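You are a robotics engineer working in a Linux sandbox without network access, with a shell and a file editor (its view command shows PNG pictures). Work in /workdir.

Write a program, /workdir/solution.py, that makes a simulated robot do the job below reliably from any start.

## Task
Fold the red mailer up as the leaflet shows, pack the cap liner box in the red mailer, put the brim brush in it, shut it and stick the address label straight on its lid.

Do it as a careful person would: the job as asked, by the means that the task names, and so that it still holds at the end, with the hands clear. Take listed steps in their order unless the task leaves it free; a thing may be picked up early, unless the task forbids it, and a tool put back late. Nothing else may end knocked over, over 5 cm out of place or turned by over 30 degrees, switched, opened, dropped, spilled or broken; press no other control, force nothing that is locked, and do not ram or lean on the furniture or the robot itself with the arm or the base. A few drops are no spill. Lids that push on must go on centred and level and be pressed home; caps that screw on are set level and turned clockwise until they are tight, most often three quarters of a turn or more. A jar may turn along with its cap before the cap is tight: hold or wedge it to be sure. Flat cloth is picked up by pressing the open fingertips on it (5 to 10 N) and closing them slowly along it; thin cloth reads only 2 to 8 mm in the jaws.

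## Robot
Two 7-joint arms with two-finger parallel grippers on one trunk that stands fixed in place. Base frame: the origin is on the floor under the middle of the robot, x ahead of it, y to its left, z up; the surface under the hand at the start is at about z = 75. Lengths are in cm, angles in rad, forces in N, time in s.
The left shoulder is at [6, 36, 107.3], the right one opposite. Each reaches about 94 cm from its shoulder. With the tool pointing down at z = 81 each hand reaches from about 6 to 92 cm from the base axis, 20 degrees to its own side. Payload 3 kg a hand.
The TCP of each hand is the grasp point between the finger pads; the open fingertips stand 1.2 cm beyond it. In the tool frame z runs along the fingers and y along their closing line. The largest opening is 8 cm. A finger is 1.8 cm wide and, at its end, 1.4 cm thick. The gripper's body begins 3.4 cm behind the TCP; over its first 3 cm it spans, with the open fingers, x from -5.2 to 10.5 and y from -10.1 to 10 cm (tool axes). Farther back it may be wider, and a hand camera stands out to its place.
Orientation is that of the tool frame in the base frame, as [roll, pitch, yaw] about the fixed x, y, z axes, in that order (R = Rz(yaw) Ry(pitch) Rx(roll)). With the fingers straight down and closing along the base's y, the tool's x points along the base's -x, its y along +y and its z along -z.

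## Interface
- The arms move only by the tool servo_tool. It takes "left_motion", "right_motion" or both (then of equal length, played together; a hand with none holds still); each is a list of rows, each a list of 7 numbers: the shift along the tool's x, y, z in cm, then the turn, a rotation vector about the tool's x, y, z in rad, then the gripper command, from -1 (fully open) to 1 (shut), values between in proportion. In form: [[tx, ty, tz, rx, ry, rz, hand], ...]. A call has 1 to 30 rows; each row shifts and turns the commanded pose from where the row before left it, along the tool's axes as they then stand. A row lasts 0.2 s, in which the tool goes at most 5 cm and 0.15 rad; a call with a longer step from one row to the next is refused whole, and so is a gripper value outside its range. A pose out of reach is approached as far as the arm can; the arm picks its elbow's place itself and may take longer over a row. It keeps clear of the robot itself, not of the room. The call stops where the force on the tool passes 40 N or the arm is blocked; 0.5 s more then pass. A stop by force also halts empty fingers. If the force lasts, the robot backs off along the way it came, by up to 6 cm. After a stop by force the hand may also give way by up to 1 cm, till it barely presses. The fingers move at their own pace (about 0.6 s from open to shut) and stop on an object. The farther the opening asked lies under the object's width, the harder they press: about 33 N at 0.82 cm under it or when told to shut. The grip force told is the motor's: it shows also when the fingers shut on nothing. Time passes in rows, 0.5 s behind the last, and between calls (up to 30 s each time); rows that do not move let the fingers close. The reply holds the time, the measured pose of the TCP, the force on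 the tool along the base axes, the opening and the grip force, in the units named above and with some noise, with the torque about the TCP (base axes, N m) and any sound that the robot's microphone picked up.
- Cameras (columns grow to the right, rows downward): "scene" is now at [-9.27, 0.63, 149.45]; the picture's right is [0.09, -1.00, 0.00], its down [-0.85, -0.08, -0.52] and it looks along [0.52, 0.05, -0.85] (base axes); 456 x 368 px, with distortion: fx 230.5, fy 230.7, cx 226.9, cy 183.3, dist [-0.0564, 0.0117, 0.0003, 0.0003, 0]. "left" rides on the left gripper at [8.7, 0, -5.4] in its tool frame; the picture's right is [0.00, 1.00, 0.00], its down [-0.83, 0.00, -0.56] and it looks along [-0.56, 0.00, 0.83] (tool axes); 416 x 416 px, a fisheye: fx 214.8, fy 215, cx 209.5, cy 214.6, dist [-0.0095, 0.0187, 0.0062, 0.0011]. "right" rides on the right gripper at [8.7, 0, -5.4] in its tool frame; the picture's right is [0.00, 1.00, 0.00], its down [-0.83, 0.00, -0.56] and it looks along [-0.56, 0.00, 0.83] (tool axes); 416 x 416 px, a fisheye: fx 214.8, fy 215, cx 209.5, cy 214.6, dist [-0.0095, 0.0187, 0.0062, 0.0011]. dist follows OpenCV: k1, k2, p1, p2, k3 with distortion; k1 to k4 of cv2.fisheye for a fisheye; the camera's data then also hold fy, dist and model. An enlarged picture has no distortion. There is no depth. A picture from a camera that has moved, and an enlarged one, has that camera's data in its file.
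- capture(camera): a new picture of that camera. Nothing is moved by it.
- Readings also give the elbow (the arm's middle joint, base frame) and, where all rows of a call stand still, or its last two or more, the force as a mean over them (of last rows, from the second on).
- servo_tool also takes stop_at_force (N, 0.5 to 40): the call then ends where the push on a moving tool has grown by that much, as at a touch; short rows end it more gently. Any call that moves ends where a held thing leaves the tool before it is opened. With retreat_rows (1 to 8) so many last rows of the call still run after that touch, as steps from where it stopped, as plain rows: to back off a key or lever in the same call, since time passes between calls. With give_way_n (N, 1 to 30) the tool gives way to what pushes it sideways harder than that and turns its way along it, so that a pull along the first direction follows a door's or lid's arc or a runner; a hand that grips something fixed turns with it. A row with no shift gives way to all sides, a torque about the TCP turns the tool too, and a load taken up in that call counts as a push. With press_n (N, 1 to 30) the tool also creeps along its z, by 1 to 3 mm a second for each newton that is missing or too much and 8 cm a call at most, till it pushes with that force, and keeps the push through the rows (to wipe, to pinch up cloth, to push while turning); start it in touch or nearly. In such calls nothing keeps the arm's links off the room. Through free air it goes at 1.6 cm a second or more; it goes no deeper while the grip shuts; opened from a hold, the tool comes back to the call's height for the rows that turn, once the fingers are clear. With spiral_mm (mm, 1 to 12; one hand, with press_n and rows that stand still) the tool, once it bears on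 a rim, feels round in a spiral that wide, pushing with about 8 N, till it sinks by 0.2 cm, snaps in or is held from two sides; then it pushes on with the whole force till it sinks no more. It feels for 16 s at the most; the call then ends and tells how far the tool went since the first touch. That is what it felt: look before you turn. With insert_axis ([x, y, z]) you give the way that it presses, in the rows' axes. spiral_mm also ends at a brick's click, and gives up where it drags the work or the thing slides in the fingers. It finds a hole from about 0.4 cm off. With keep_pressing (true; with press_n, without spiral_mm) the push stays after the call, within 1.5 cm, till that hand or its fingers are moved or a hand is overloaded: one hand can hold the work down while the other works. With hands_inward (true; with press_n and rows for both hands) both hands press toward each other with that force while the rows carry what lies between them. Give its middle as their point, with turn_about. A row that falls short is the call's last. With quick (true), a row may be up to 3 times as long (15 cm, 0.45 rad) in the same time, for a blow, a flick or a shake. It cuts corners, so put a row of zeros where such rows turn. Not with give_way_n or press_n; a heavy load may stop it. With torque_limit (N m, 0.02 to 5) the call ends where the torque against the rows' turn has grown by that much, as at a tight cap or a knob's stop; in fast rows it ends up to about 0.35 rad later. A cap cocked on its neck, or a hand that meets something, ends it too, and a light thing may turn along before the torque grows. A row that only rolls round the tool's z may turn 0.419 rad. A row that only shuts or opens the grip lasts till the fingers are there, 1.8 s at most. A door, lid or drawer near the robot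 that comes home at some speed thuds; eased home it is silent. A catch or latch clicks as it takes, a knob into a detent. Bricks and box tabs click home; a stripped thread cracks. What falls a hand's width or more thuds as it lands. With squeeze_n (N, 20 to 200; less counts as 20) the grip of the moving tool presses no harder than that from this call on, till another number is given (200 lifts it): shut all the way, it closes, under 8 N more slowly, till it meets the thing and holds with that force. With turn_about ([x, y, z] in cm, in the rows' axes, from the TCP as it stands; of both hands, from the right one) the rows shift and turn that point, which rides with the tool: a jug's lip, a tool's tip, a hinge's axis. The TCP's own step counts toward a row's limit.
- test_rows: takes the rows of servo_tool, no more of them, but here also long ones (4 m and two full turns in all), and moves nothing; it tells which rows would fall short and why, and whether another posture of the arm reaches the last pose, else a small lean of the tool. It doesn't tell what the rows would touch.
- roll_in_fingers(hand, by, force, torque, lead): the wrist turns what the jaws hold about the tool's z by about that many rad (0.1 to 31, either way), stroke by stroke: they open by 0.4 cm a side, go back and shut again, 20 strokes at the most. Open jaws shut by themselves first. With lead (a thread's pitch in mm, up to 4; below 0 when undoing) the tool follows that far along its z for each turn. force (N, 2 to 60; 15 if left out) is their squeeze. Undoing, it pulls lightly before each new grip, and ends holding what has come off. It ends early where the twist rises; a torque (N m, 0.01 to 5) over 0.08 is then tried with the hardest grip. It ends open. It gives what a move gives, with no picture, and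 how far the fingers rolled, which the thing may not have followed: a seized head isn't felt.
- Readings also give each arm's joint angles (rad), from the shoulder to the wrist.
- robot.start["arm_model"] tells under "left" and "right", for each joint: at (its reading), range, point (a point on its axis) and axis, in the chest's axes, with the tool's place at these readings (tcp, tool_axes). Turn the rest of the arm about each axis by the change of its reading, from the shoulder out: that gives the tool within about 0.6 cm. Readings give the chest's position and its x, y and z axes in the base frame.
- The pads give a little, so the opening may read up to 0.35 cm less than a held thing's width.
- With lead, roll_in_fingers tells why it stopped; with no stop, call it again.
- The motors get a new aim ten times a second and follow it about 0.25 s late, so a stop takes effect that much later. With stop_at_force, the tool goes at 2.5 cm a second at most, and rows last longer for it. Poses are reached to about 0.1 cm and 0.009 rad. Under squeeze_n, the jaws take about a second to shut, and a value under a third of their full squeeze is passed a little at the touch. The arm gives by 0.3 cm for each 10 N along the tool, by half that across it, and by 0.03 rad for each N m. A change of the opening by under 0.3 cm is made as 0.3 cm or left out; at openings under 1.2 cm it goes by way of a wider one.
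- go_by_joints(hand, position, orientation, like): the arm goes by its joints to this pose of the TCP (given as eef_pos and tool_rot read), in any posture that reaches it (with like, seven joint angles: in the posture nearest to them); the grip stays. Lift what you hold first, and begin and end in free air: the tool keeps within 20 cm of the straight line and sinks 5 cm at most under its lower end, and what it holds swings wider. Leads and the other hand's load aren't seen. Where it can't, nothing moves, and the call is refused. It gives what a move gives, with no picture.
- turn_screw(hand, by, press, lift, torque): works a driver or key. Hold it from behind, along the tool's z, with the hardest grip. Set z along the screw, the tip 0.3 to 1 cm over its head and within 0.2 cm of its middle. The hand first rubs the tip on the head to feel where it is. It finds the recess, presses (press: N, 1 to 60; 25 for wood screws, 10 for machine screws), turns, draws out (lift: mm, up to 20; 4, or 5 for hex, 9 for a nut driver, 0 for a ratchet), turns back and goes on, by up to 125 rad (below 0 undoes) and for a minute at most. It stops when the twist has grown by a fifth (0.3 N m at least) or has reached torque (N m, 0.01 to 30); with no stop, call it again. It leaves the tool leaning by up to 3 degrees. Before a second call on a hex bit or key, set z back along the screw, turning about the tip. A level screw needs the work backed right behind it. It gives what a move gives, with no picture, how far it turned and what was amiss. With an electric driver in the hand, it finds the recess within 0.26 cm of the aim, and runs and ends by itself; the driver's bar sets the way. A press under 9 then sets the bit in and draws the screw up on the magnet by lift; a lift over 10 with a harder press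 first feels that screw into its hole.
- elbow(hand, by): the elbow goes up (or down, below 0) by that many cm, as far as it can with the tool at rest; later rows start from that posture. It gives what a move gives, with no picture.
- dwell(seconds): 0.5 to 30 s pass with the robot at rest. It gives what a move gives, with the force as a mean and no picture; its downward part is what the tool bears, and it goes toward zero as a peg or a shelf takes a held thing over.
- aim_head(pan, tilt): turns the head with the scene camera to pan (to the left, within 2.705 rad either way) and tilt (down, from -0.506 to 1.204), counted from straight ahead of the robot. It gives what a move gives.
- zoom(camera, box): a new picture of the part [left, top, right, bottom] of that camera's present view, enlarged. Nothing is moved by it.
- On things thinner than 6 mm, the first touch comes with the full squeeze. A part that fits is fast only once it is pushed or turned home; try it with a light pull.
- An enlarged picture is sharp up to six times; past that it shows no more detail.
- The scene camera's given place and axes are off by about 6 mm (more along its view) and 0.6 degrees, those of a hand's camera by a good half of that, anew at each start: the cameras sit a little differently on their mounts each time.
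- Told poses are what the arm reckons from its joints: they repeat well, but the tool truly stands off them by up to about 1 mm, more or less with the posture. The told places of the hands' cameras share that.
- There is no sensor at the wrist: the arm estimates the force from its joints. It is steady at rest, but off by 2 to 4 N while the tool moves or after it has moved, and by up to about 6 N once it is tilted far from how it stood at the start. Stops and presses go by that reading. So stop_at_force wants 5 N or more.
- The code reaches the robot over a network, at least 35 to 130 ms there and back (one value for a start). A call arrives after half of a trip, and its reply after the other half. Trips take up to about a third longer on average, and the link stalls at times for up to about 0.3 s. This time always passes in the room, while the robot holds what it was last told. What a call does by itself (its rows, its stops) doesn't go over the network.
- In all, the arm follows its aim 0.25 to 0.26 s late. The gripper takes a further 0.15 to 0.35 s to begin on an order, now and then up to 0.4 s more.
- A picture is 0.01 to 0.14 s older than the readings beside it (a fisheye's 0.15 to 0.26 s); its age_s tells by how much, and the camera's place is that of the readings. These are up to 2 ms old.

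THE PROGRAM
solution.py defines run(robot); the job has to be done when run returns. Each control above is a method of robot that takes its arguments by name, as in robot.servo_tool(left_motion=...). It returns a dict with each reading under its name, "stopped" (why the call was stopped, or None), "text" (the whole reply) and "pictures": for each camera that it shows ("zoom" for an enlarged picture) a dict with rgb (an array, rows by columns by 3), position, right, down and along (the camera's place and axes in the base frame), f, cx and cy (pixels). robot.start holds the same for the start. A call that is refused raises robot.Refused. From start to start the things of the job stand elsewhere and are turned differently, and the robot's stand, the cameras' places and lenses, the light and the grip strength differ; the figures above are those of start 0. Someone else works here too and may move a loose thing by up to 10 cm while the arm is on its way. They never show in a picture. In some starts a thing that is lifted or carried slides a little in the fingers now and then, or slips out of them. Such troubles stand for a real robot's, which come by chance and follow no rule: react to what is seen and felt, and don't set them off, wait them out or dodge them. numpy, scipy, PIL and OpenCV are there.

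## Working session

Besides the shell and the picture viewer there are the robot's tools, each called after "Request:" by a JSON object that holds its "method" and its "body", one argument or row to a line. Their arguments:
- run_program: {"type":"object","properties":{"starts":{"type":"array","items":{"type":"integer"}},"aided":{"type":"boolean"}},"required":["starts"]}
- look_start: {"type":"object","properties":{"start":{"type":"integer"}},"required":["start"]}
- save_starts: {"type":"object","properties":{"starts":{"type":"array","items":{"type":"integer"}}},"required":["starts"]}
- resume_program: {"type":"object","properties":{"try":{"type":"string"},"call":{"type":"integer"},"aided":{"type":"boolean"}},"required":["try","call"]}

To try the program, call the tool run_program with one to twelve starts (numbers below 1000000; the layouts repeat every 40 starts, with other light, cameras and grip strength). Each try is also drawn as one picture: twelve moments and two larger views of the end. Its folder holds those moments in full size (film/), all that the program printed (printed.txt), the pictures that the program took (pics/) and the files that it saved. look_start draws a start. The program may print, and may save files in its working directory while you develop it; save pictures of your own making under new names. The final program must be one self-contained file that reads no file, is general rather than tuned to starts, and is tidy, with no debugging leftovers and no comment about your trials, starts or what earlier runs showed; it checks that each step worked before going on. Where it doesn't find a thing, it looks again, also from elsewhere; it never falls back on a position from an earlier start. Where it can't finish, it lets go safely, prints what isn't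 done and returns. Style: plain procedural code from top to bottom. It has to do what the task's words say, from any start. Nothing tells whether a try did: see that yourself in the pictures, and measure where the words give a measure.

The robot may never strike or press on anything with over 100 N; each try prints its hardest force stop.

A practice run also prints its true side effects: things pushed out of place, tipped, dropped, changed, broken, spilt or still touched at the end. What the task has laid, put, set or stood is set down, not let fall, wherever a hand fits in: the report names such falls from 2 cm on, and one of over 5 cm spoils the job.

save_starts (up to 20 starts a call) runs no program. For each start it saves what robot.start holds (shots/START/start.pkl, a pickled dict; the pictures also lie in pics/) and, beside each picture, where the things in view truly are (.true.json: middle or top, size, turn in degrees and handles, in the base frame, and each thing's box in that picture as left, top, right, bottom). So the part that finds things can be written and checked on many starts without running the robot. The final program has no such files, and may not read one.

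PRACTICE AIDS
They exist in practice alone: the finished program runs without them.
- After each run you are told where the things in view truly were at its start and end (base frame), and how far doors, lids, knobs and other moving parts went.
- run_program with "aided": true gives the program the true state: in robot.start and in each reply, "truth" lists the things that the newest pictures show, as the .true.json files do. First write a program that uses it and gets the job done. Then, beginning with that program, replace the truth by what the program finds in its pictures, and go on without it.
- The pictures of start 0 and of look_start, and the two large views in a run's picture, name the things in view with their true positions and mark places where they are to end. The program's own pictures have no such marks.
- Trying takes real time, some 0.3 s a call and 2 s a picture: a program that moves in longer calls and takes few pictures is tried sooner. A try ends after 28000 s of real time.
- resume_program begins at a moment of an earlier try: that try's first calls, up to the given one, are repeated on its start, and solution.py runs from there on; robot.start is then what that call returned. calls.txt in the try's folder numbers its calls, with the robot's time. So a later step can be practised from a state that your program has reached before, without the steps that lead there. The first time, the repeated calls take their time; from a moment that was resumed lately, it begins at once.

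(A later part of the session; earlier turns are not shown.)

```bash
cd /workdir/src; cat a_core.py b_see.py
```

```text
"""Fold the red mailer, pack the liner box and the brush, shut it and label it.

Lengths are in cm and angles in degrees unless they go to the robot. The mailer's
frame lies on the table under the middle of its base: x to the right as seen from
its front wall, y toward its lid, z up.
"""
import re
from contextlib import suppress
from itertools import product

import cv2
import numpy as np
from scipy.spatial.transform import Rotation

TABLE = 75.0
HANDS = ("left", "right")
SIGN = {"left": -1, "right": 1}
OTHER = {"left": "right", "right": "left"}
SHOULDER = {"left": np.array([6.0, 36.0]), "right": np.array([6.0, -36.0])}
DOWN = (0, 0, -1)
ELBOW_UP = [0.0, 0.0, 0.0, 2.2, 0.0, 1.0, 0.0]  # joint angles of either arm
ELBOW_OUT = [-0.7, 0.6, 0.9, 2.2, -1.7, 0.7, 0.3]  # of the right arm: keeps its wrist bent while it points ahead

S = {}  # the robot, the state of its hands and what is known about the scene


class Setback(Exception):
    """A step went wrong, and may be tried again from a fresh look."""


class Unfinished(Exception):
    """The job cannot be carried on."""


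def check(condition, trouble):
    if not condition:
        raise Setback(trouble)


# ---------------------------------------------------------------- geometry

def sind(a):
    return np.sin(np.radians(a))


def cosd(a):
    return np.cos(np.radians(a))


def unit(v):
    return np.asarray(v, float) / np.linalg.norm(v)


def spin(axis, angle):
    return Rotation.from_rotvec(unit(axis) * np.radians(angle)).as_matrix()


def pose(place, axes=np.eye(3)):
    T = np.eye(4)
    T[:3, :3], T[:3, 3] = axes, place
    return T


def level(x, y, yaw, z=TABLE):
    return pose([x, y, z], spin([0, 0, 1], yaw))


def yaw_of(T):
    return np.degrees(np.arctan2(T[1, 0], T[0, 0]))


def apply(T, points):
    return np.asarray(points, float) @ T[:3, :3].T + T[:3, 3]


def between(A, B, share):
    twist = Rotation.from_matrix(A[:3, :3].T @ B[:3, :3]).as_rotvec()
    return pose(A[:3, 3] + share * (B[:3, 3] - A[:3, 3]),
                A[:3, :3] @ Rotation.from_rotvec(share * twist).as_matrix())


def gap(A, B):
    """Distance (cm) and turn (rad) between two poses."""
    return (np.linalg.norm(A[:3, 3] - B[:3, 3]),
            Rotation.from_matrix(A[:3, :3].T @ B[:3, :3]).magnitude())


def tool(tips, along, closing, frame=None):
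    """Tool pose from the fingertips' place, the fingers' direction and their closing line.

    All are given in the mailer's frame unless another is named. The hand's camera
    comes to lie on the side of closing x along.
    """
    z = unit(along)
    x = unit(np.cross(closing, z))
    T = pose(np.asarray(tips, float) - 1.2 * z, np.column_stack([x, np.cross(z, x), z]))
    return (S["mailer"] if frame is None else frame) @ T


def raised(T, height):
    return pose([0, 0, height]) @ T


def shifted(T, offset):
    """T moved along the mailer's axes."""
    return pose(S["mailer"][:3, :3] @ offset) @ T


def drawn_back(T, length):
    return T @ pose([0, 0, -length])


def leaned(T, angle):
    """T turned about the fingertips so that the wrist goes toward the camera's side."""
    return T @ pose([0, 0, 1.2], spin([0, 1, 0], -angle)) @ pose([0, 0, -1.2])


# ---------------------------------------------------------------- moving the hands

def read(reply):
    for hand in HANDS:
        axes = Rotation.from_euler("xyz", reply[hand + "_tool_rot"]).as_matrix()
        S["at"][hand] = pose(reply[hand + "_eef_pos"], axes)
        S["force"][hand] = np.array(reply[hand + "_wrist_force"], float)
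        S["width"][hand] = reply[hand + "_width"]
        S["wound"][hand] = abs(reply[hand + "_joint angles"][0]) > 1.5 or abs(reply[hand + "_joint angles"][2]) > 0.95
        S["elbow"][hand] = np.array(reply[hand + "_elbow"], float)
    S["clicks"] += "click" in reply["text"]
    S["last"] = reply  #dev


def aim(hand):
    return S["aim"][hand]


def risen(hand, height):
    """The hand's aim, lifted to at least that height over the table."""
    return raised(aim(hand), max(TABLE + height - aim(hand)[2, 3], 0))


def wait(seconds):
    """Rests, and draws the aim of each unloaded hand toward where that hand has settled."""
    read(S["robot"].dwell(seconds=seconds))
    for hand in HANDS:
        if np.linalg.norm(S["force"][hand]) < 4:
            S["aim"][hand] = between(aim(hand), S["at"][hand], 0.3)


def loaded(hand):
    return S["load"] is not None and S["load"]["hand"] == hand


def check_load():
    check(S["width"][S["load"]["hand"]] > 1, f"the {S['load']['name']} has slipped out")


def into_rows(ways, step, turn):
    """Cuts the hands' ways into equally many (pose, opening) rows."""
    last = {hand: (aim(hand), S["opening"][hand]) for hand in ways}
    rows = {hand: [] for hand in ways}
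    for i in range(max(map(len, ways.values()))):
        goal = {}
        for hand, way in ways.items():
            point = way[min(i, len(way) - 1)]
            goal[hand] = point if isinstance(point, tuple) else (point, last[hand][1])
        size = max(max(np.divide(gap(last[hand][0], goal[hand][0]), (step, turn))) for hand in ways)
        count = max(1, int(np.ceil(size - 1e-6)))
        for hand in ways:
            (A, a), (B, b) = last[hand], goal[hand]
            rows[hand] += [(between(A, B, k / count), a + (b - a) * k / count) for k in range(1, count + 1)]
        last = goal
    return rows


def move(ways, step=4.0, turn=0.145, retries=1, **options):
    """Takes each hand named along its list of poses or (pose, opening) pairs.

    step and turn are the most it does in one row. After a stop it goes on as often
    as retries allows; a flap that springs out of the jaws counts for little.
    """
    while True:
        rows = into_rows(ways, step, turn)
        motions = {}
        for hand in rows:
            motions[hand + "_motion"] = []
            for T, opening in rows[hand][:30]:
                D = np.linalg.inv(aim(hand)) @ T
                opening = 0 if loaded(hand) else opening
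                grip = np.clip(1 - opening / 4, -1, 1)
                row = [*D[:3, 3], *Rotation.from_matrix(D[:3, :3]).as_rotvec(), grip]
                motions[hand + "_motion"].append([float(v) for v in row])
                S["aim"][hand], S["opening"][hand] = T, opening
        reply = S["robot"].servo_tool(**motions, **options)
        read(reply)
        heard(reply)  #dev
        missed = False
        for hand in HANDS:
            short = any(key.startswith(hand + " hand") for key in reply)
            if reply["stopped"] or short:
                missed |= short and max(np.divide(gap(S["at"][hand], aim(hand)), (1.5, 0.1))) > 1
                S["aim"][hand] = S["at"][hand]
        done = 30
        if reply["stopped"]:
            retries -= 0.2 if "left the tool" in reply["stopped"] else 1
            row = re.search(r"row (\d+)", reply["stopped"])
            done = int(row.group(1)) - 1 if row else 0
            if S["load"] and S["load"]["name"] != "label":
                wait(1)
                check_load()
        check(retries >= 0 and not missed, reply["stopped"] or "a hand could not go its way")
        ways = {hand: rows[hand][done:] for hand in rows}
        if not any(ways.values()):
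            return


def go(hand, *way, **options):
    move({hand: list(way)}, **options)


def jaws(hand, opening, rows=1, **options):
    go(hand, *[(aim(hand), opening)] * rows, **options)


def route(hand, T, opening, lift):
    """Up, over and down to T; a long turn goes with the camera toward the robot."""
    A = aim(hand)
    height = max(A[2, 3], T[2, 3]) + lift
    way = [raised(A, height - A[2, 3]), raised(T, height - T[2, 3]), T]
    if gap(A, T)[1] > 1.9:
        way.insert(1, tool([*(A[:2, 3] + T[:2, 3]) / 2, height - 1.2], DOWN, [0, 1, 0], np.eye(4)))
    return [(P, opening) for P in way]


def travel(hand, T, opening, lift=3.0):
    go(hand, *route(hand, T, opening, lift), step=4.5)


def go_in_posture(hand, T, like):
    """Goes to T by the joints, in the posture nearest to the one given."""
    angles = Rotation.from_matrix(T[:3, :3]).as_euler("xyz")
    try:
        read(S["robot"].go_by_joints(hand=hand, position=T[:3, 3].tolist(), orientation=angles.tolist(), like=like))
    except S["robot"].Refused:
        print(f"The {hand} arm keeps its posture.")
    S["aim"][hand] = S["at"][hand]


def easing_down(T):
    return [raised(T, z) for z in (0.8, 0.45, 0.28, 0.14, 0)]


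def lift_off(hand, height):
    go(hand, *[raised(aim(hand), z) for z in (0.4, 0.9, 1.8, height)], step=3)


def let_go(hand, opening=3.0):
    jaws(hand, opening)
    go(hand, drawn_back(aim(hand), 5), step=3)


def within_reach(hand, T):
    """T moved toward or away from the shoulder till the arm gets there with ease."""
    out = T[:2, 3] - SHOULDER[hand]
    distance = np.linalg.norm(out)
    return pose([*(out * (np.clip(distance, 40, 75) / distance - 1)), 0]) @ T


def parked(hand, y=-5, z=21):
    """Beside the mailer and above it, with the camera looking in at it."""
    s = SIGN[hand]
    T = tool([19 * s, y, z], DOWN, [0, -s, 0], level(*S["mailer"][:2, 3], np.clip(yaw_of(S["mailer"]), -125, -55)))
    return pose([max(45 - T[0, 3], 0), 0, 0]) @ T


def park(*hands):
    move({hand: [raised(aim(hand), 4), (parked(hand), 8)] for hand in hands})



# ---------------------------------------------------------------- cameras

def project(view, points):
    """The pixels at which a view shows points of the base frame."""
    local = (points - view["frame"][:3, 3]) @ view["frame"][:3, :3]
    if view["fisheye"] is None:
        scale = 1 / np.maximum(local[..., 2], 1)
    else:
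        radial = np.hypot(local[..., 0], local[..., 1]) + 1e-9
        angle = np.minimum(np.arctan2(radial, local[..., 2]), 1.6)
        scale = angle * np.polyval([*view["fisheye"][::-1], 1], angle ** 2) / radial
    return local[..., :2] * scale[..., None] * view["focal"] + view["centre"]


def sample(image, pixels, outside=0):
    flat = pixels.reshape(-1, 2).astype(np.float32)
    padded = np.resize(flat, (len(flat) // 1000 + 1, 1000, 2))
    values = cv2.remap(image, padded, None, cv2.INTER_LINEAR, borderValue=(outside,) * 3)
    return values.reshape(-1, *image.shape[2:])[:len(flat)].reshape(pixels.shape[:-1] + image.shape[2:])


def robot_balls(hand, own_camera):
    """Centres and radii of balls that cover an arm, or just the fingers for its own camera."""
    half = S["width"][hand] / 2
    balls = [(0, s * (half + y), z, r) for s in (-1, 1) for y, z, r in
             ((0.7, 0.6, 1.2), (0.8, -0.6, 1.3), (1.4, -1.6, 1.5), (1.6, -3, 1.6))]
    if not own_camera:
        balls += [(0, y, z, 3.2) for y in np.linspace(-8, 8, 7) for z in (-5.8, -9)]
        balls += [(9.4, 0, -6.5, 3.4), (5, 0, -8, 3), (-3.5, 0, -7, 3), (0, 0, -14, 6.5), (0, 0, -19.5, 8)]
    balls = np.array(balls)
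    centres, radii = apply(S["at"][hand], balls[:, :3]), balls[:, 3]
    if not own_camera:
        wrist, elbow = apply(S["at"][hand], [0, 0, -25]), S["elbow"][hand]
        links = [np.linspace(wrist, elbow, 10), np.linspace(elbow, [*SHOULDER[hand], 107], 7)]
        centres, radii = np.vstack([centres, *links]), np.r_[radii, [9.5] * 17]
    return centres, radii


def prepare(camera, picture):
    """A view: a picture with its corrected camera, its red parts and the parts that the robot hides."""
    frame = pose(picture["position"], np.column_stack([picture[k] for k in ("right", "down", "along")]))
    rgb = cv2.GaussianBlur(picture["rgb"].astype(np.float32), (0, 0), 0.7)
    view = dict(camera=camera, frame=frame @ S["correction"][camera], rgb=rgb, fisheye=picture.get("dist") if camera in HANDS else None,
                focal=np.array([picture["f"], picture.get("fy", picture["f"])]), centre=np.array([picture["cx"], picture["cy"]]))
    r, g, b = cv2.split(cv2.GaussianBlur(rgb, (0, 0), 0.7))
    view["red"] = np.float32(r > 0.92 * (g + b) + 3)
    view["redness"] = rgb[..., 0] - 1.25 * rgb[..., 1]
    blind = np.zeros(rgb.shape[:2], np.float32)
    if camera in HANDS:
        rows, columns = np.indices(blind.shape)
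        blind[(np.hypot(columns - picture["cx"], rows - picture["cy"]) > 1.08 * picture["f"])
              | (rows > picture["cy"] + 0.6 * picture["f"])] = 1
    for hand in HANDS:
        centres, radii = robot_balls(hand, hand == camera)
        local = apply(np.linalg.inv(view["frame"]), centres)
        reach = local[:, 2] if camera == "scene" else np.linalg.norm(local, axis=1)
        for pixel, radius, distance in zip(project(view, centres)[local[:, 2] > 2], radii[local[:, 2] > 2], reach[local[:, 2] > 2]):
            cv2.circle(blind, tuple(map(int, pixel)), int(1.05 * picture["f"] * radius / distance), 1, -1)
    view["blind"] = blind
    return view


# ---------------------------------------------------------------- the mailer's shape

def oblong(x0, x1, y0, y1):
    return [(x0, y0), (x1, y0), (x1, y1), (x0, y1)]


def blank_panels():
    """name: (parent, a point on its hinge, the hinge's direction, outline), all in the flat blank."""
    tuck = [(6.8, 20.46), (6.8, 24.3), (6.2, 25.6), (4.8, 26.1)]
    panels = {
        "base": (None, (0, 0), (1, 0), oblong(-8.32, 8.32, -4.9, 4.9)),
        "front": ("base", (0, -4.9), (-1, 0), oblong(-8.15, 8.15, -11, -4.9)),
        "back": ("base", (0, 4.9), (1, 0), oblong(-8.15, 8.15, 4.9, 11)),
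        "lid": ("back", (0, 11), (1, 0), oblong(-7.35, 7.35, 11, 20.46)),
        "tuck": ("lid", (0, 20.46), (1, 0), tuck + [(-x, y) for x, y in tuck[::-1]]),
    }
    ear = [(8, 5.25), (12.2, 5.25), (12.55, 5.6), (12.55, 9.3), (10.1, 10.75), (8, 10.85)]
    wing = [(7.2, 11.3), (8.6, 11.75), (10.1, 12.8), (11.4, 14), (12.5, 15.4), (12.5, 18.1), (7.2, 19.9)]
    for side, s in SIGN.items():
        for name, parent, outline in (
                ("front ear", "front", [(x, -y) for x, y in ear]), ("back ear", "back", ear), ("wing", "lid", wing),
                ("outer", "base", oblong(8.32, 14.43, -5.07, 5.07)), ("top", side + " outer", oblong(14.43, 15.1, -4.65, 4.65)),
                ("inner", side + " top", [(15.1, -4.62), (21.1, -4.35), (21.1, 4.35), (15.1, 4.62)])):
            panels[f"{side} {name}"] = (parent, (s * outline[0][0], 0), (0, -s), [(s * x, y) for x, y in outline])
    return panels


def rim(outline):
    """Points along an outline, anticlockwise, and its direction at each of them."""
    corners = np.array(outline, float)
    if cv2.contourArea(np.float32(corners), True) < 0:
        corners = corners[::-1]
    points, directions = [], []
    for a, b in zip(corners, np.roll(corners, -1, 0)):
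        count = int(np.linalg.norm(b - a) / 0.6) + 1
        points += [(*(a + (b - a) * k / count), 0) for k in range(count)]
        directions += [(*unit(b - a), 0)] * count
    return np.array(points), np.array(directions)


PANELS = blank_panels()
HINGES = list(PANELS)[1:]
RIMS = {name: rim(panel[3]) for name, panel in PANELS.items()}
CARD = 0.3


def tipping(angle):
    """Turns the base up about the hinge of the back wall."""
    return pose([0, 4.9, CARD / 2], spin([1, 0, 0], -angle)) @ pose([0, -4.9, -CARD / 2])


def panel_frames(mailer, fold):
    """For each panel, the pose that takes it from the flat blank to where it is."""
    frames = {"base": mailer @ tipping(fold["back"]) if S["tipped"] else mailer}
    for name in HINGES:
        parent, point, axis, _ = PANELS[name]
        turn, point = cv2.Rodrigues(np.radians(fold[name]) * np.array([*axis, 0.0]))[0], np.array([*point, CARD / 2])
        frames[name] = frames[parent] @ pose(point - turn @ point, turn)
    return frames


def faces(view, frames):
    """For each panel, the rim of the face that a view sees, and which face that is (1: the inner one)."""
    for name, T in frames.items():
        side = 1 if (view["frame"][:3, 3] - T[:3, 3]) @ T[:3, 2] > CARD / 2 else -1
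        yield name, apply(T, RIMS[name][0] + [0, 0, CARD * (side > 0)]), side


def silhouette(view, rims):
    drawn = np.zeros(view["red"].shape, np.uint8)
    pixels = np.int32(16 * project(view, np.vstack(rims)).clip(-2000, 2000))
    for polygon in np.split(pixels, np.cumsum([len(points) for points in rims])[:-1]):
        cv2.fillPoly(drawn, [polygon], 1, shift=4)
    return drawn


# ---------------------------------------------------------------- fitting the shape to the pictures

def unpack(state):
    """The mailer's pose and folds from a vector of x, y, yaw and the hinges' angles."""
    return level(*state[:3]), dict(zip(HINGES, state[3:]))


def mismatch(views, state):
    """The area (cm2, as a mean over the views) where the drawn mailer and the red in the pictures differ."""
    frames, area = panel_frames(*unpack(state)), 0
    for view in views:
        drawn = silhouette(view, [points for _, points, _ in faces(view, frames)])
        area += (view["stake"] + np.vdot(drawn, view["cost"])) / len(views)
    return area


def search_pose(views, state, reach, turn):
    """The pose within reach (cm) and turn (degrees) at which the mailer covers the red best."""
    inside = []
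    for name, T in panel_frames(np.eye(4), unpack(state)[1]).items():
        corners = RIMS[name][0][::max(len(RIMS[name][0]) // 5, 1)]
        inside += [] if name.endswith("top") else list(apply(T, 0.8 * corners + 0.2 * corners.mean(0)))
    steps = np.arange(-reach, reach + 0.1, 1.5)
    places = np.array([(state[0] + x, state[1] + y, TABLE) for x in steps for y in steps])
    reds = [np.where(view["blind"] > 0, np.float32(0.6), view["red"]) for view in views]
    trials = []
    for yaw in state[2] + np.arange(-turn, turn + 1, 8):
        points = places[:, None] + np.array(inside) @ spin([0, 0, 1], yaw).T
        score = sum(sample(red, project(view, points), 0.6).mean(1) for view, red in zip(views, reds))
        trials += [np.r_[places[k, :2], yaw, state[3:]] for k in np.argsort(-score)[:4]]
    return min(trials, key=lambda trial: mismatch(views, trial))


def misfit(views, state, expected):
    return mismatch(views, state) + 0.04 * np.abs(state - expected)[3:].sum()


def descend(views, state, expected):
    """Changes the pose and the folds one by one for as long as that makes the drawing more like the pictures."""
    sizes = np.array([1.2, 1.2, 5] + [6 if name in ("back", "lid") else 0 if name.endswith("top") else 16 for name in HINGES])
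    least = misfit(views, state, expected)
    for scale in (1, 1, 0.5, 0.5, 0.25):
        for k in np.flatnonzero(sizes):
            for step in (scale * sizes[k], -scale * sizes[k]):
                moved = False
                while (lower := misfit(views, trial := state + step * np.eye(len(state))[k], expected)) < least - 0.05:
                    state, least, moved = trial, lower, True
                if moved:
                    break
    return state


def search_folds(views, state, expected):
    """Tries the folds over their whole range, group by group."""
    groups = [(("back", "lid", "tuck"), [(back, lid, tuck) for back in (0, 20, 40, 60, 75, 90)
                                         for lid in (range(-60, 91, 15) if back > 70 else [0]) for tuck in (0, 55, 88)]),
              (("front",), [(angle,) for angle in range(0, 91, 15)])]
    for side in HANDS:
        groups += [([f"{side} {part}" for part in ("outer", "top", "inner")],
                    [(outer, bend, bend) for outer in range(0, 91, 15) for bend in range(0, 91, 15)])]
        groups += [([f"{side} {part}"], [(angle,) for angle in range(-15, 91, 15)]) for part in ("front ear", "back ear", "wing")]
    for names, choices in groups * 2:
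        trials = np.tile(state, (len(choices) + 1, 1))
        trials[1:, [3 + HINGES.index(name) for name in names]] = choices
        state = min(trials, key=lambda trial: misfit(views, trial, expected))
    return state


def outline_points(view, frames, reach):
    """Points on the drawn mailer's outline, their panels, and the way out of the outline in the picture."""
    seen = list(faces(view, frames))
    drawn = silhouette(view, [points for _, points, _ in seen]).astype(np.float32)
    points = np.vstack([points for _, points, _ in seen])
    along = np.vstack([side * RIMS[name][1] @ frames[name][:3, :3].T for name, _, side in seen])
    points = points + 0.2 * np.vstack([RIMS[name][1] @ frames[name][:3, :3].T for name, _, _ in seen])
    owners = np.repeat(np.arange(len(seen)), [len(rim_points) for _, rim_points, _ in seen])
    pixels = project(view, points)
    tangent = project(view, points + 0.05 * along) - pixels
    length = np.linalg.norm(tangent, axis=1)
    out = tangent[:, ::-1] * [-1, 1] / (length[:, None] + 1e-9)
    keep = (length > 0.05) & (sample(drawn, pixels - 2.5 * out) > 0.9)
    for offset in (1.8, 3.5):
        keep &= sample(drawn, pixels + offset * out) < 0.1
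    for offset in (-reach, 0, reach):
        keep &= sample(view["blind"], pixels + offset * out, 1) < 0.5
    return points[keep], owners[keep], pixels[keep], out[keep]


def edge_offsets(view, pixels, out, reach):
    """How far out from each pixel the red ends (NaN where it does not)."""
    offsets = np.arange(-reach - 2, reach + 2.1, 0.5)
    line = pixels[:, None] + offsets[:, None] * out[:, None]
    aside = out[:, None, ::-1] * [-1, 1]
    redness = sum(sample(view["redness"], line + k * aside) for k in (-1, 0, 1)) / 3
    red = sample(view["red"], line)
    fall = redness[:, 3:-5] - redness[:, 5:-3]
    worth = fall * (red[:, :-8] > 0.5) * (red[:, 8:] < 0.5) / (1 + (offsets[4:-4] / reach) ** 2)
    rows, best = np.arange(len(pixels)), worth.argmax(1).clip(1, fall.shape[1] - 2)
    before, peak, after = (fall[rows, best + k] for k in (-1, 0, 1))
    nudge = (0.25 * (after - before) / np.maximum(2 * peak - before - after, 1e-3)).clip(-0.5, 0.5)
    return np.where(worth[rows, best] > 3, offsets[4:-4][best] + nudge, np.nan)


def carried_by():
    """Row: a panel. Column: a hinge. By how much that hinge turns that panel."""
    moved = np.zeros((len(PANELS), len(HINGES)))
    for row, name in enumerate(PANELS):
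        while name != "base":
            moved[row, HINGES.index(name)], name = 1, PANELS[name][0]
    moved[:, HINGES.index("back")] -= S["tipped"]
    return moved


def fit_edges(views, state, expected, calibrate=False):
    """Fits the mailer's outline to the edges of the red. With calibrate, the cameras' mounts are fitted too.

    Returns the state and the share of the outline that was found where it is drawn. A camera
    that is too near to agree with the others costs only a little of that share.
    """
    cameras, count, moved = list(S["correction"]), len(state), carried_by()
    hinge_spread = [1.0 if calibrate else 4 if name.endswith("top") else 10 for name in HINGES]
    mount_spread = [(0.6 if camera == "scene" else 0.35) if calibrate else 0.04 for camera in cameras for _ in range(6)]
    spread = np.r_[3, 3, 10, hinge_spread, mount_spread, [0.4] * len(views)]
    values = np.r_[state, np.zeros(len(spread) - count)]
    prior = np.r_[state[:3], expected[3:], values[count:]]
    for reach in (12, 12, 8, 8, 5, 3, 3, 3) if calibrate else (7, 5, 4, 3, 3):
        frames = panel_frames(*unpack(values[:count]))
        pivots = np.array([apply(frames[name], [*PANELS[name][1], CARD / 2]) for name in HINGES])
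        axes = np.array([frames[name][:3, :2] @ PANELS[name][2] for name in HINGES])
        mounts = [pose(m[:3], cv2.Rodrigues(np.radians(m[3:]))[0]) for m in values[count:count + 18].reshape(3, 6)]
        slopes, misses = [], []
        for k, view in enumerate(views):
            c = cameras.index(view["camera"])
            view = dict(view, frame=view["frame"] @ mounts[c])
            points, owners, pixels, out = outline_points(view, frames, reach)
            pull = np.stack([((project(view, points + 0.01 * axis) - pixels) * out).sum(1) / 0.01 for axis in np.eye(3)], 1)
            slope = np.zeros((len(points), len(values)))
            slope[:, :2], slope[:, 2] = pull[:, :2], np.radians(np.cross(points - frames["base"][:3, 3], pull)[:, 2])
            slope[:, 3:count] = np.radians((np.cross(points[:, None] - pivots, pull[:, None]) * axes).sum(2)) * moved[owners]
            lever = np.radians(np.cross(points - view["frame"][:3, 3], pull))
            slope[:, count + 6 * c:count + 6 * c + 6] = -np.hstack([pull @ view["frame"][:3, :3], lever @ view["frame"][:3, :3]])
            slope[:, count + 18 + k] = 1
            noise = np.hypot(0.6, 0.1 * np.linalg.norm(pull, axis=1))
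            slopes.append(slope / noise[:, None])
            misses.append((edge_offsets(view, pixels, out, reach) - values[count + 18 + k]) / noise)
        slope, miss = np.vstack(slopes), np.concatenate(misses)
        weight = np.nan_to_num(0.3 / (1 + (miss / (reach / 3)) ** 2))
        normal = (slope.T * weight) @ slope + np.diag(spread ** -2.0)
        values += np.linalg.solve(normal, slope.T @ (weight * np.nan_to_num(miss)) + (prior - values) / spread ** 2)
    if calibrate:
        for camera, mount in zip(cameras, mounts):
            S["correction"][camera] = S["correction"][camera] @ mount
    S["fit"] = values[count:], len(miss)  #dev
    hits, points = np.array([((np.abs(each) < 2).sum(), len(each)) for each in misses]).T
    but_one = (hits.sum() - hits) / np.maximum(points.sum() - points, 120)
    return values[:count], max(hits.sum() / max(points.sum(), 120), 0.85 * but_one.max())


def weigh_pixels(views, state):
    """Notes in each view what a pixel that is wrongly drawn or left out counts for."""
    middle = apply(level(*state[:3]), [0, 3, 4])
    for view in views:
        area = (max(np.linalg.norm(view["frame"][:3, 3] - middle), 12) / view["focal"][0]) ** 2 * (1 - view["blind"])
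        view["stake"] = (area * view["red"]).sum()
        view["cost"] = (area * np.where(view["red"] > 0, -1, 0.7)).astype(np.float32)


def best_fit(views, starts, expected):
    fits = [fit_edges(views, start, expected) for start in starts]
    return min(fits, key=lambda fit: misfit(views, fit[0], expected) - 30 * fit[1])


# ---------------------------------------------------------------- looking at the mailer

def hand_view(hand):
    return prepare(hand, S["robot"].capture(camera=hand)["pictures"][hand])


def scene_view(middle, radius):
    """An enlarged view from the head of what lies within radius of middle."""
    whole = S["scene"]
    size = np.array(whole["red"].shape[::-1])
    half = min(whole["focal"][0] * radius / np.linalg.norm(whole["frame"][:3, 3] - middle), size.min() / 2)
    centre = project(whole, np.asarray(middle, float)).clip(half, size - half)
    box = [int(v) for v in (*(centre - half), *(centre + half))]
    return prepare("scene", S["robot"].zoom(camera="scene", box=box)["pictures"]["zoom"])


def mailer_views():
    wait(0.5)
    return [*map(hand_view, HANDS), scene_view(apply(S["mailer"], [0, 5, 3]), 28)]


def believed():
    return np.r_[S["mailer"][:2, 3], yaw_of(S["mailer"]), [min(S["fold"][name], 93) for name in HINGES]]


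def look():
    """Finds the mailer and its folds anew, near where they are thought to be. Returns the views."""
    views, expected = mailer_views(), believed()
    weigh_pixels(views, expected)
    state, share = best_fit(views, [expected, descend(views, expected, expected)], expected)
    if share < 0.78:
        found = search_pose(views, expected, 13.5, 32)
        state, share = best_fit(views, [state, descend(views, found, expected)], expected)
    seen(views, state, share)  #dev
    check(share > 0.65, "the mailer is not seen as it was expected")
    S["mailer"], S["fold"] = unpack(state)
    return views


def folded(ranges):
    return all(low < S["fold"][name] < high for name, (low, high) in ranges.items())


def moved_from(before, now, distance, turn):
    return gap(before, now)[0] > distance or gap(before, now)[1] > np.radians(turn)


def look_before_touching():
    before = S["mailer"]
    look()
    check(not moved_from(before, S["mailer"], 1.0, 5), "the mailer has been moved")


def view_from_around(number):
    """Takes both hands to one of three pairs of viewpoints about the mailer, and looks."""
    ahead, aside, height, yaw = ((-10, 17, 30, 0), (-3, 20, 22, 45), (0, 22, 26, 90))[number]
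    middle = apply(S["mailer"], [0, 3, 0])
    height = max(height, 33 * (S["fold"]["back"] > 20))
    move({hand: [(within_reach(hand, tool(middle + [ahead, -SIGN[hand] * aside, height], DOWN,
                                          spin([0, 0, 1], SIGN[hand] * yaw) @ [0, 1, 0], np.eye(4))), 8)] for hand in HANDS})
    return mailer_views()


def search_mailer(views):
    """The best fit of the mailer in any pose and state, and the share of its outline that was found."""
    expected = believed()
    weigh_pixels(views, expected)
    starts = [expected, search_pose(views, expected, 13.5, 32), search_pose(views, expected, 24, 180)]
    starts = [descend(views, search_folds(views, descend(views, start, expected), expected), expected) for start in starts]
    state = min(starts, key=lambda start: misfit(views, start, expected) - 8 * cosd(start[2] - expected[2]))
    return fit_edges(views, state, state)


def find_mailer():
    """Searches for the mailer from one pair of viewpoints after another. It may have tipped onto its lid."""
    for number in (2, 1, 0):
        views = view_from_around(number)
        for tipped in (False, True):
            S["tipped"] = tipped
            state, share = search_mailer(views)
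            seen(views, state, share)  #dev
            if share > 0.75:
                S["mailer"], S["fold"] = unpack(state)
                return
    raise Unfinished("the mailer cannot be made out")
```

```bash
cd /workdir/src; cat b_find.py; cat z_dev.py
```

```text
# ---------------------------------------------------------------- the other things

WHITE, BLUE, DARK, WOOD, BARS = (95, 95, 90), (20, 32, 70), (26, 21, 19), (74, 54, 32), (66, 66, 66)
BOARD, TABLETOP, RED, FEEDER = (74, 67, 54), (68, 66, 72), (50, 18, 16), (31, 33, 36)
HUES = np.float32([[0.58, 0.58, 0.58], [1.8, 0, -1.8], [-0.8, 1.6, -0.8]]).T  # brightness, and colour with more weight


def block(length, width, top, bottom, colour, x=0.0, y=0.0):
    """A block as layers (x0, x1, y0, y1, depth under the thing's top, colour), the lowest first."""
    depths = np.linspace(bottom, top, int(np.ceil((bottom - top) / 0.3)) + 1)
    return [(x - length / 2, x + length / 2, y - width / 2, y + width / 2, depth, colour) for depth in depths]


# The ways in which each thing can lie, the usual one first: its size and its layers.
LIES = {
    "liner": [((10.5, 4.5, 1.7), block(10.5, 4.5, 0, 1.7, BLUE) + block(8.3, 4.5, 0, 0, WHITE, x=1.1)),
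              ((10.5, 4.5, 1.7), block(10.5, 4.5, 0, 1.7, BLUE))],
    "brush": [((9, 3.2, 1.8), block(8.8, 3.1, 1.0, 1.8, WOOD) + block(7.8, 2.3, 0, 1.0, DARK)),
              ((9, 3.2, 1.8), block(7.8, 2.3, 0.8, 1.8, DARK) + block(8.8, 3.1, 0, 0.8, WOOD)),
              ((9, 1.8, 3.2), block(7.8, 1.0, 0.4, 2.8, DARK, y=0.4) + block(8.8, 0.8, 0, 3.2, WOOD, y=-0.5))],
}
LABEL = ((6, 8.5, 0), block(6, 8.5, 0, 0, WHITE) + block(4.2, 1.9, 0, 0, BARS, y=-2.45))
LABEL_ON_FEEDER = (LABEL[0], block(12, 11.8, 0.5, 7.5, FEEDER, y=4) + block(10, 0.8, 0.1, 0.1, BARS, y=-1.5) + LABEL[1])


def painted(layers, ground, spots, slope):
    """The colours seen at spots in the plane of a thing's top, by rays that run on by slope for each cm down."""
    colours = np.tile(np.float32(ground), (len(spots), 1))
    for x0, x1, y0, y1, depth, colour in layers:
        x, y = (spots + depth * slope).T
        colours[(x0 < x) & (x < x1) & (y0 < y) & (y < y1)] = colour
    return colours


def likeness(views, lie, ground, places, yaw, pitch):
    """How like the thing (from -1 to 1) the pictures are if its top is at each of the places."""
    (length, width, _), layers = lie
    xs, ys = (np.arange(pitch / 2, size / 2 + max(0.4 * width, 1.3), pitch) for size in (length, width))
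    spots = np.array([(x, y) for x in np.r_[-xs, xs] for y in np.r_[-ys, ys]])
    axes = spin([0, 0, 1], yaw)[:, :2]
    points = places[:, None] + spots @ axes.T
    total, weight = 0, 0
    for view in views:
        ray = places.mean(0) - view["frame"][:3, 3]
        pixels = project(view, points)
        clear = 1 - sample(view["blind"], pixels, 1)[..., None]
        parts = []
        for colours in (sample(view["rgb"], pixels), painted(layers, ground, spots, ray @ axes / abs(ray[2]))):
            shades = np.sqrt(colours)
            mean = ((clear * shades).sum(1, keepdims=True) + 1e-3) / (clear.sum(1, keepdims=True) + 1e-3)
            parts.append(clear * (shades / mean - 1) @ HUES)
        both, seen, meant = (np.einsum("ijk,ijk->i", parts[a], parts[b]) for a, b in ((0, 1), (0, 0), (1, 1)))
        share = clear.mean((1, 2)) ** 3
        total, weight = total + share * 2 * both / (seen + meant + 1e-6), weight + share
    return total / np.maximum(weight, 0.5)


def match(views, lie, ground, near, reach, turn):
    """The best pose of a thing's top in the plane of the pose near, within reach and turn of it, and its likeness."""
    views = [dict(view, frame=np.linalg.inv(near) @ view["frame"]) for view in views]
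    guesses, coarse = [(0, np.zeros(3), 0)], max(lie[0][1] / 6, 0.8)
    for step, twist, pitch, kept in ((coarse, 10, coarse, 8), (0.4, 4, 0.6, 1), (0.12, 1.5, 0.25, 1), (0.04, 0.5, 0.2, 1)):
        steps, turns = (size * np.arange(-(span // size), span // size + 1) for span, size in ((reach, step), (turn, twist)))
        trials = []
        for _, place, yaw in guesses:
            places = place + np.array([(x, y, 0) for x in steps for y in steps])
            for angle in yaw + turns:
                scores = likeness(views, lie, ground, places, angle, pitch)
                trials.append((scores.max(), places[scores.argmax()], angle))
        guesses, reach, turn = sorted(trials, key=lambda trial: -trial[0])[:kept], 1.1 * step, 0.9 * twist
    score, place, yaw = guesses[0]
    return near @ pose(place, spin([0, 0, 1], yaw)), score


def on_board(T):
    return (np.abs(apply(np.linalg.inv(S["feeder"] @ pose([0, -5.5, 0])), T[:3, 3])[:2]) < (7.5, 16.5)).all()


def find(name, view, reach, turn=180):
    """Finds the liner box or the brush near where it was, however it lies, on the board or on the table."""
    near, best = S[name], (0, None, None)
    view = dict(view, blind=np.maximum(view["blind"], view["red"]))
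    for board in (on_board(near), not on_board(near)):
        for size, layers in LIES[name]:
            if best[0] < 0.78:
                guess = level(*near[:2, 3], yaw_of(near), TABLE + 0.8 * board + size[2])
                T, score = match([view], (size, layers), BOARD if board else TABLETOP, guess, reach, turn)
                say("   match", name, board, size, round(score, 2), on_board(T))  #dev
                if score > best[0] and on_board(T) == board:
                    best = (score, T, size)
    found(name, *best[:2])  #dev
    if best[0] > 0.63:
        S[name], S["size"][name] = best[1:]
    return best[0] > 0.63


def still_there(name, view, if_unseen):
    """Whether a view shows the thing where it was, as far as that matters for a grip across its width."""
    fits = [match([view], lie, BOARD if on_board(S[name]) else TABLETOP, S[name], 7, 20) for lie in LIES[name] if lie[0] == S["size"][name]]
    T, score = max(fits, key=lambda fit: fit[1])
    found(name, score, T)  #dev
    change = np.linalg.inv(S[name]) @ T
    return abs(change[0, 3]) < 1.6 and abs(change[1, 3]) < 1.3 and abs(yaw_of(change)) < 12 if score > 0.45 else if_unseen


def find_label(views, reach, turn=180):
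    """Finds the label on its feeder, and by it the board that the feeder stands on."""
    T, score = match(views, LABEL_ON_FEEDER, BOARD, raised(S["feeder"], 0.18), reach, turn)
    found("label", score, T)  #dev
    if score > 0.63:
        S["feeder"] = raised(T, -0.18)
    return score > 0.63


def aside(hand):
    """A place from which a hand leaves the mailer and the board to the other one."""
    if hand == "left":
        return within_reach(hand, tool(S["mailer"][:3, 3] + [-4, 31, 26], DOWN, [1, 0, 0], np.eye(4)))
    return tool([S["edge"] + 4, S["board"] - 42, TABLE + 28], DOWN, [-1, 0, 0], np.eye(4))


def overlook(hand, place, height):
    """Looks straight down on a place with a hand's camera."""
    go(OTHER[hand], (aside(OTHER[hand]), 8))
    T = tool([place[0], place[1] + 5 * SIGN[hand], TABLE + height], DOWN, [-SIGN[hand], 0, 0], np.eye(4))
    travel(hand, within_reach(hand, T), 8, 0)
    wait(0.5)
    return hand_view(hand)


def seek(name):
    """Looks for a thing where it was last, then from places around it. Returns the view that shows it."""
    last = S["feeder" if name == "label" else name][:3, 3]
    hand = "left" if last[1] > S["mailer"][1, 3] + 4 else "right"
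    for offset, height, reach in (((0, 0, 0), 24, 12), ((-10, 0, 0), 32, 20), ((8, -SIGN[hand] * 10, 0), 32, 20)):
        view = overlook(hand, last + offset, height)
        if find_label([view, scene_view(last, 20)], reach) if name == "label" else find(name, view, reach):
            return view
    raise Unfinished(f"the {name} cannot be found")


def table_edge(views):
    """The x at which most views show a long straight edge across the table's plane."""
    xs = np.arange(25, 60, 0.1)
    points = np.stack(np.meshgrid(xs, S["mailer"][1, 3] + np.arange(-40, 30.0), TABLE, indexing="ij"), -1)[:, :, 0]
    strength = np.zeros(len(xs) - 6)
    for view in views:
        pixels = project(view, points)
        shades = np.sqrt(sample(view["rgb"], pixels))
        shades[sample(np.maximum(view["blind"], view["red"]), pixels, 1) > 0] = np.nan
        rise = np.ma.masked_invalid(shades[6:] - shades[:-6])
        strength += np.sqrt(np.linalg.norm(np.ma.median(rise, 1).filled(0), axis=1)) * np.minimum(rise[..., 0].count(1) / 40, 1)
    return xs[3 + cv2.GaussianBlur(strength, (0, 0), 1.5).argmax()]


def survey():
    """Finds the flat blank and fits the cameras' mounts on it, then the table's edge and the other things."""
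    start = S["robot"].start["pictures"]
    S.update(mailer=level(58, 15, 0), fold=dict.fromkeys(HINGES, 0.0), size={})
    S["scene"] = prepare("scene", start["scene"])
    views = [S["scene"], *(prepare(hand, start[hand]) for hand in HANDS)]
    for _ in range(3):
        weigh_pixels(views, believed())
        S["mailer"] = unpack(search_pose(views, believed(), 27, 180))[0]
        S["correction"] = dict.fromkeys(S["correction"], np.eye(4))
        views = view_from_around(0) + view_from_around(1)[:2] + view_from_around(2)[:2]
        state, share = fit_edges(views, believed(), believed(), calibrate=True)
        seen(views, state, share)  #dev
        if share > 0.88:
            break
        views = mailer_views()
    else:
        raise Unfinished("the flat mailer cannot be found")
    S["mailer"] = unpack(state)[0]
    S["edge"] = table_edge([dict(view, frame=view["frame"] @ S["correction"][view["camera"]]) for view in views])

    S["feeder"] = level(S["edge"] + 21, S["mailer"][1, 3] - 38, 0, TABLE + 8.3)
    seek("label")
    corners = apply(S["feeder"], [(x, y, 0) for x in (-7.5, 7.5) for y in (-22, 11)])
    left = corners[np.argsort(-corners[:, 1])[:2]]
    S["board"] = np.interp([S["edge"] + 1, S["edge"] + 19], *left[np.argsort(left[:, 0])].T[:2]).max()
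    for name, ahead in (("liner", 11), ("brush", 18.4)):
        S[name], S["size"][name] = S["feeder"] @ pose([0, -ahead, -5.8]), LIES[name][0][0]
    say("edge", round(S["edge"], 2), "board", round(S["board"], 1))  #dev


# ---------------------------------------------------------------- development only
import pickle
SHORT = {"front wall": "front", "back wall": "back", "lid": "lid", "tuck flap": "tuck"}
for _h in HANDS:
    SHORT.update({f"{_h} lid wing": _h + " wing", f"{_h} front ear": _h + " front ear", f"{_h} back ear": _h + " back ear",
                  f"{_h} outer wall": _h + " outer", f"{_h} wall top": _h + " top", f"{_h} inner wall": _h + " inner"})
ABB = {"front": "F", "back": "B", "lid": "lid", "tuck": "tuck"}
for _h in HANDS:
    ABB.update({f"{_h} {a}": _h[0].upper() + b for a, b in (("wing", "w"), ("front ear", "f"), ("back ear", "b"), ("outer", "o"), ("top", "t"), ("inner", "i"))})
NAMES = {"liner": "cap liner box", "brush": "brim brush", "label": "address label"}
TRUTH = {}


def say(*a):
    with open("log.txt", "a") as f: print(*a, file=f)


def fmt(v, n=1):
    return "[" + ",".join(f"{x:.{n}f}" for x in np.ravel(v)) + "]"


def take_truth(r):
    for t in r.get("truth") or []: TRUTH[t["name"]] = t


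def true_folds():
    return {v: TRUTH["red mailer " + k]["now"] for k, v in SHORT.items() if "red mailer " + k in TRUTH}


def true_mailer():
    m = TRUTH["red mailer"]
    return level(*m["centre"][:2], m["yaw"])


def true_thing(k):
    t = TRUTH[NAMES[k]]
    return level(*t["centre"][:2], t["yaw"], np.mean(t["foot_top_z"]) if k == "label" else t["foot_top_z"][1])


def heard(r):
    take_truth(r)
    for line in r["text"].split("\n"):
        if "click" in line or "thud" in line or "crack" in line: say("  >>", S["call"], line[:80])
    for k in r:
        if k.startswith(("left hand", "right hand")): say("  !!", S["call"], k, r[k][:110])
    if r["stopped"]: say("  STOP", S["call"], r["stopped"][:110])
    with open("track.txt", "a") as f:
        print(r["time"], *[x for h in HANDS for x in r[h + "_joint angles"]], file=f)


def log(tag, hands=HANDS):
    r = S["last"]; take_truth(r); Fi = np.linalg.inv(S["mailer"])
    s = f"[{tag}] #{S.get('call')} "
    for h in hands:
        s += f"{h[0].upper()}{fmt((Fi @ S['at'][h] @ [0, 0, 1.2, 1])[:3])} f{fmt(Fi[:3, :3] @ S['force'][h], 0)} w{S['width'][h]} "
    if "red mailer" in TRUTH:
        D = Fi @ true_mailer(); m = TRUTH["red mailer"]
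        s += f"d{fmt(D[:2, 3], 2)}{yaw_of(D):.1f} " + (f"tilt{m['tilt']} " if (m.get("tilt") or 0) > 1 else "")
        now = true_folds(); old = S.setdefault("logged", {})
            if abs(v - old.get(k, 0)) > 1.5: s += f"{ABB[k]}={v:.0f} "; old[k] = v
    say(s)


def true_state():
    f = dict.fromkeys(HINGES, 0); f.update(true_folds()); M = true_mailer()
    return np.r_[M[:2, 3], yaw_of(M), [f[k] for k in HINGES]]


def seen(views, state, share):
    take_truth(S["last"]); old = S.setdefault("logged", {}); s = f"  look #{S.get('call')} q{share:.2f} "
    now = dict(zip(HINGES, state[3:]))
    if "red mailer" in TRUTH:
        d = state - true_state(); d[2] = (d[2] + 180) % 360 - 180; now = true_folds(); err = dict(zip(HINGES, d[3:]))
        s += f"e{fmt(d[:2], 1)}{d[2]:.0f} "
    else:
        err = dict.fromkeys(HINGES, 0); s += fmt(state[:3], 1) + " "
        bad = abs(err[k]) > (4 if k in ("back", "lid") else 15 if k.endswith(("top", "inner")) else 8)
        if abs(v - old.get(k, 0)) > 4 or bad: s += f"{ABB[k]}={v:.0f}" + (f"({err[k]:+.0f}) " if bad else " "); old[k] = v
    say(s)


def found(name, score, T):
    s = f"  found #{S.get('call')} {name} q{score:.2f} "
    if T is not None:
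        D = np.linalg.inv(true_thing(name)) @ T if NAMES[name] in TRUTH else T
        s += f"{fmt(D[:3, 3], 2)}{yaw_of(D):.1f}"
    say(s)


def setback(trouble):
    import traceback
    say(f"SETBACK #{S.get('call')}", str(trouble)[:90], " < ".join(f"{f.name}:{f.lineno}" for f in traceback.extract_tb(trouble.__traceback__)[::-1][1:5]))
    if "red mailer" in TRUTH: log("state")


class Tape:
    """records the replies; replays those of an earlier try up to the resumed call"""
    def __init__(s, robot, path=None, upto=0):
        s.robot, s.Refused, s.old, s.n, s.upto = robot, robot.Refused, [], 0, upto
        if path:
            import glob
            with open(glob.glob(f"/workdir/runs/{path}*/tape.pkl")[0], "rb") as f:
                for _ in range(upto + 1): s.old.append(pickle.load(f))
        s.out = open("tape.pkl", "wb")
        s.start = s.pass_on("start", {}, lambda: robot.start)

    def pass_on(s, name, kw, call):
        if s.old:
            was, _, reply = s.old.pop(0)
            assert was == name, (s.n, was, name)
            for p in (reply.get("pictures") or {}).values(): p["rgb"] = cv2.imdecode(p["rgb"], 1)
            if not s.old: say("--- resumed")
        else:
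            reply = call()
        take_truth(reply)
        copy = dict(reply); copy["pictures"] = {k: dict(p, rgb=cv2.imencode(".png", p["rgb"])[1]) for k, p in (reply.get("pictures") or {}).items()}
        pickle.dump((name, kw, copy), s.out); s.out.flush(); S["call"] = s.n; s.n += 1
        return reply

    def __getattr__(s, name):
        return lambda **kw: s.pass_on(name, kw, lambda: getattr(s.robot, name)(**kw))


REPLAY = (None, 0)
_run = run


def run(robot):
    _run(Tape(robot, *REPLAY))
    if "red mailer" in TRUTH:
        for k in NAMES:
            D = np.linalg.inv(true_mailer()) @ true_thing(k); say("END", k, fmt(D[:3, 3], 2), round(yaw_of(D), 1))
        say("END", " ".join(f"{ABB[k]}={v:.0f}" for k, v in true_folds().items()))
```

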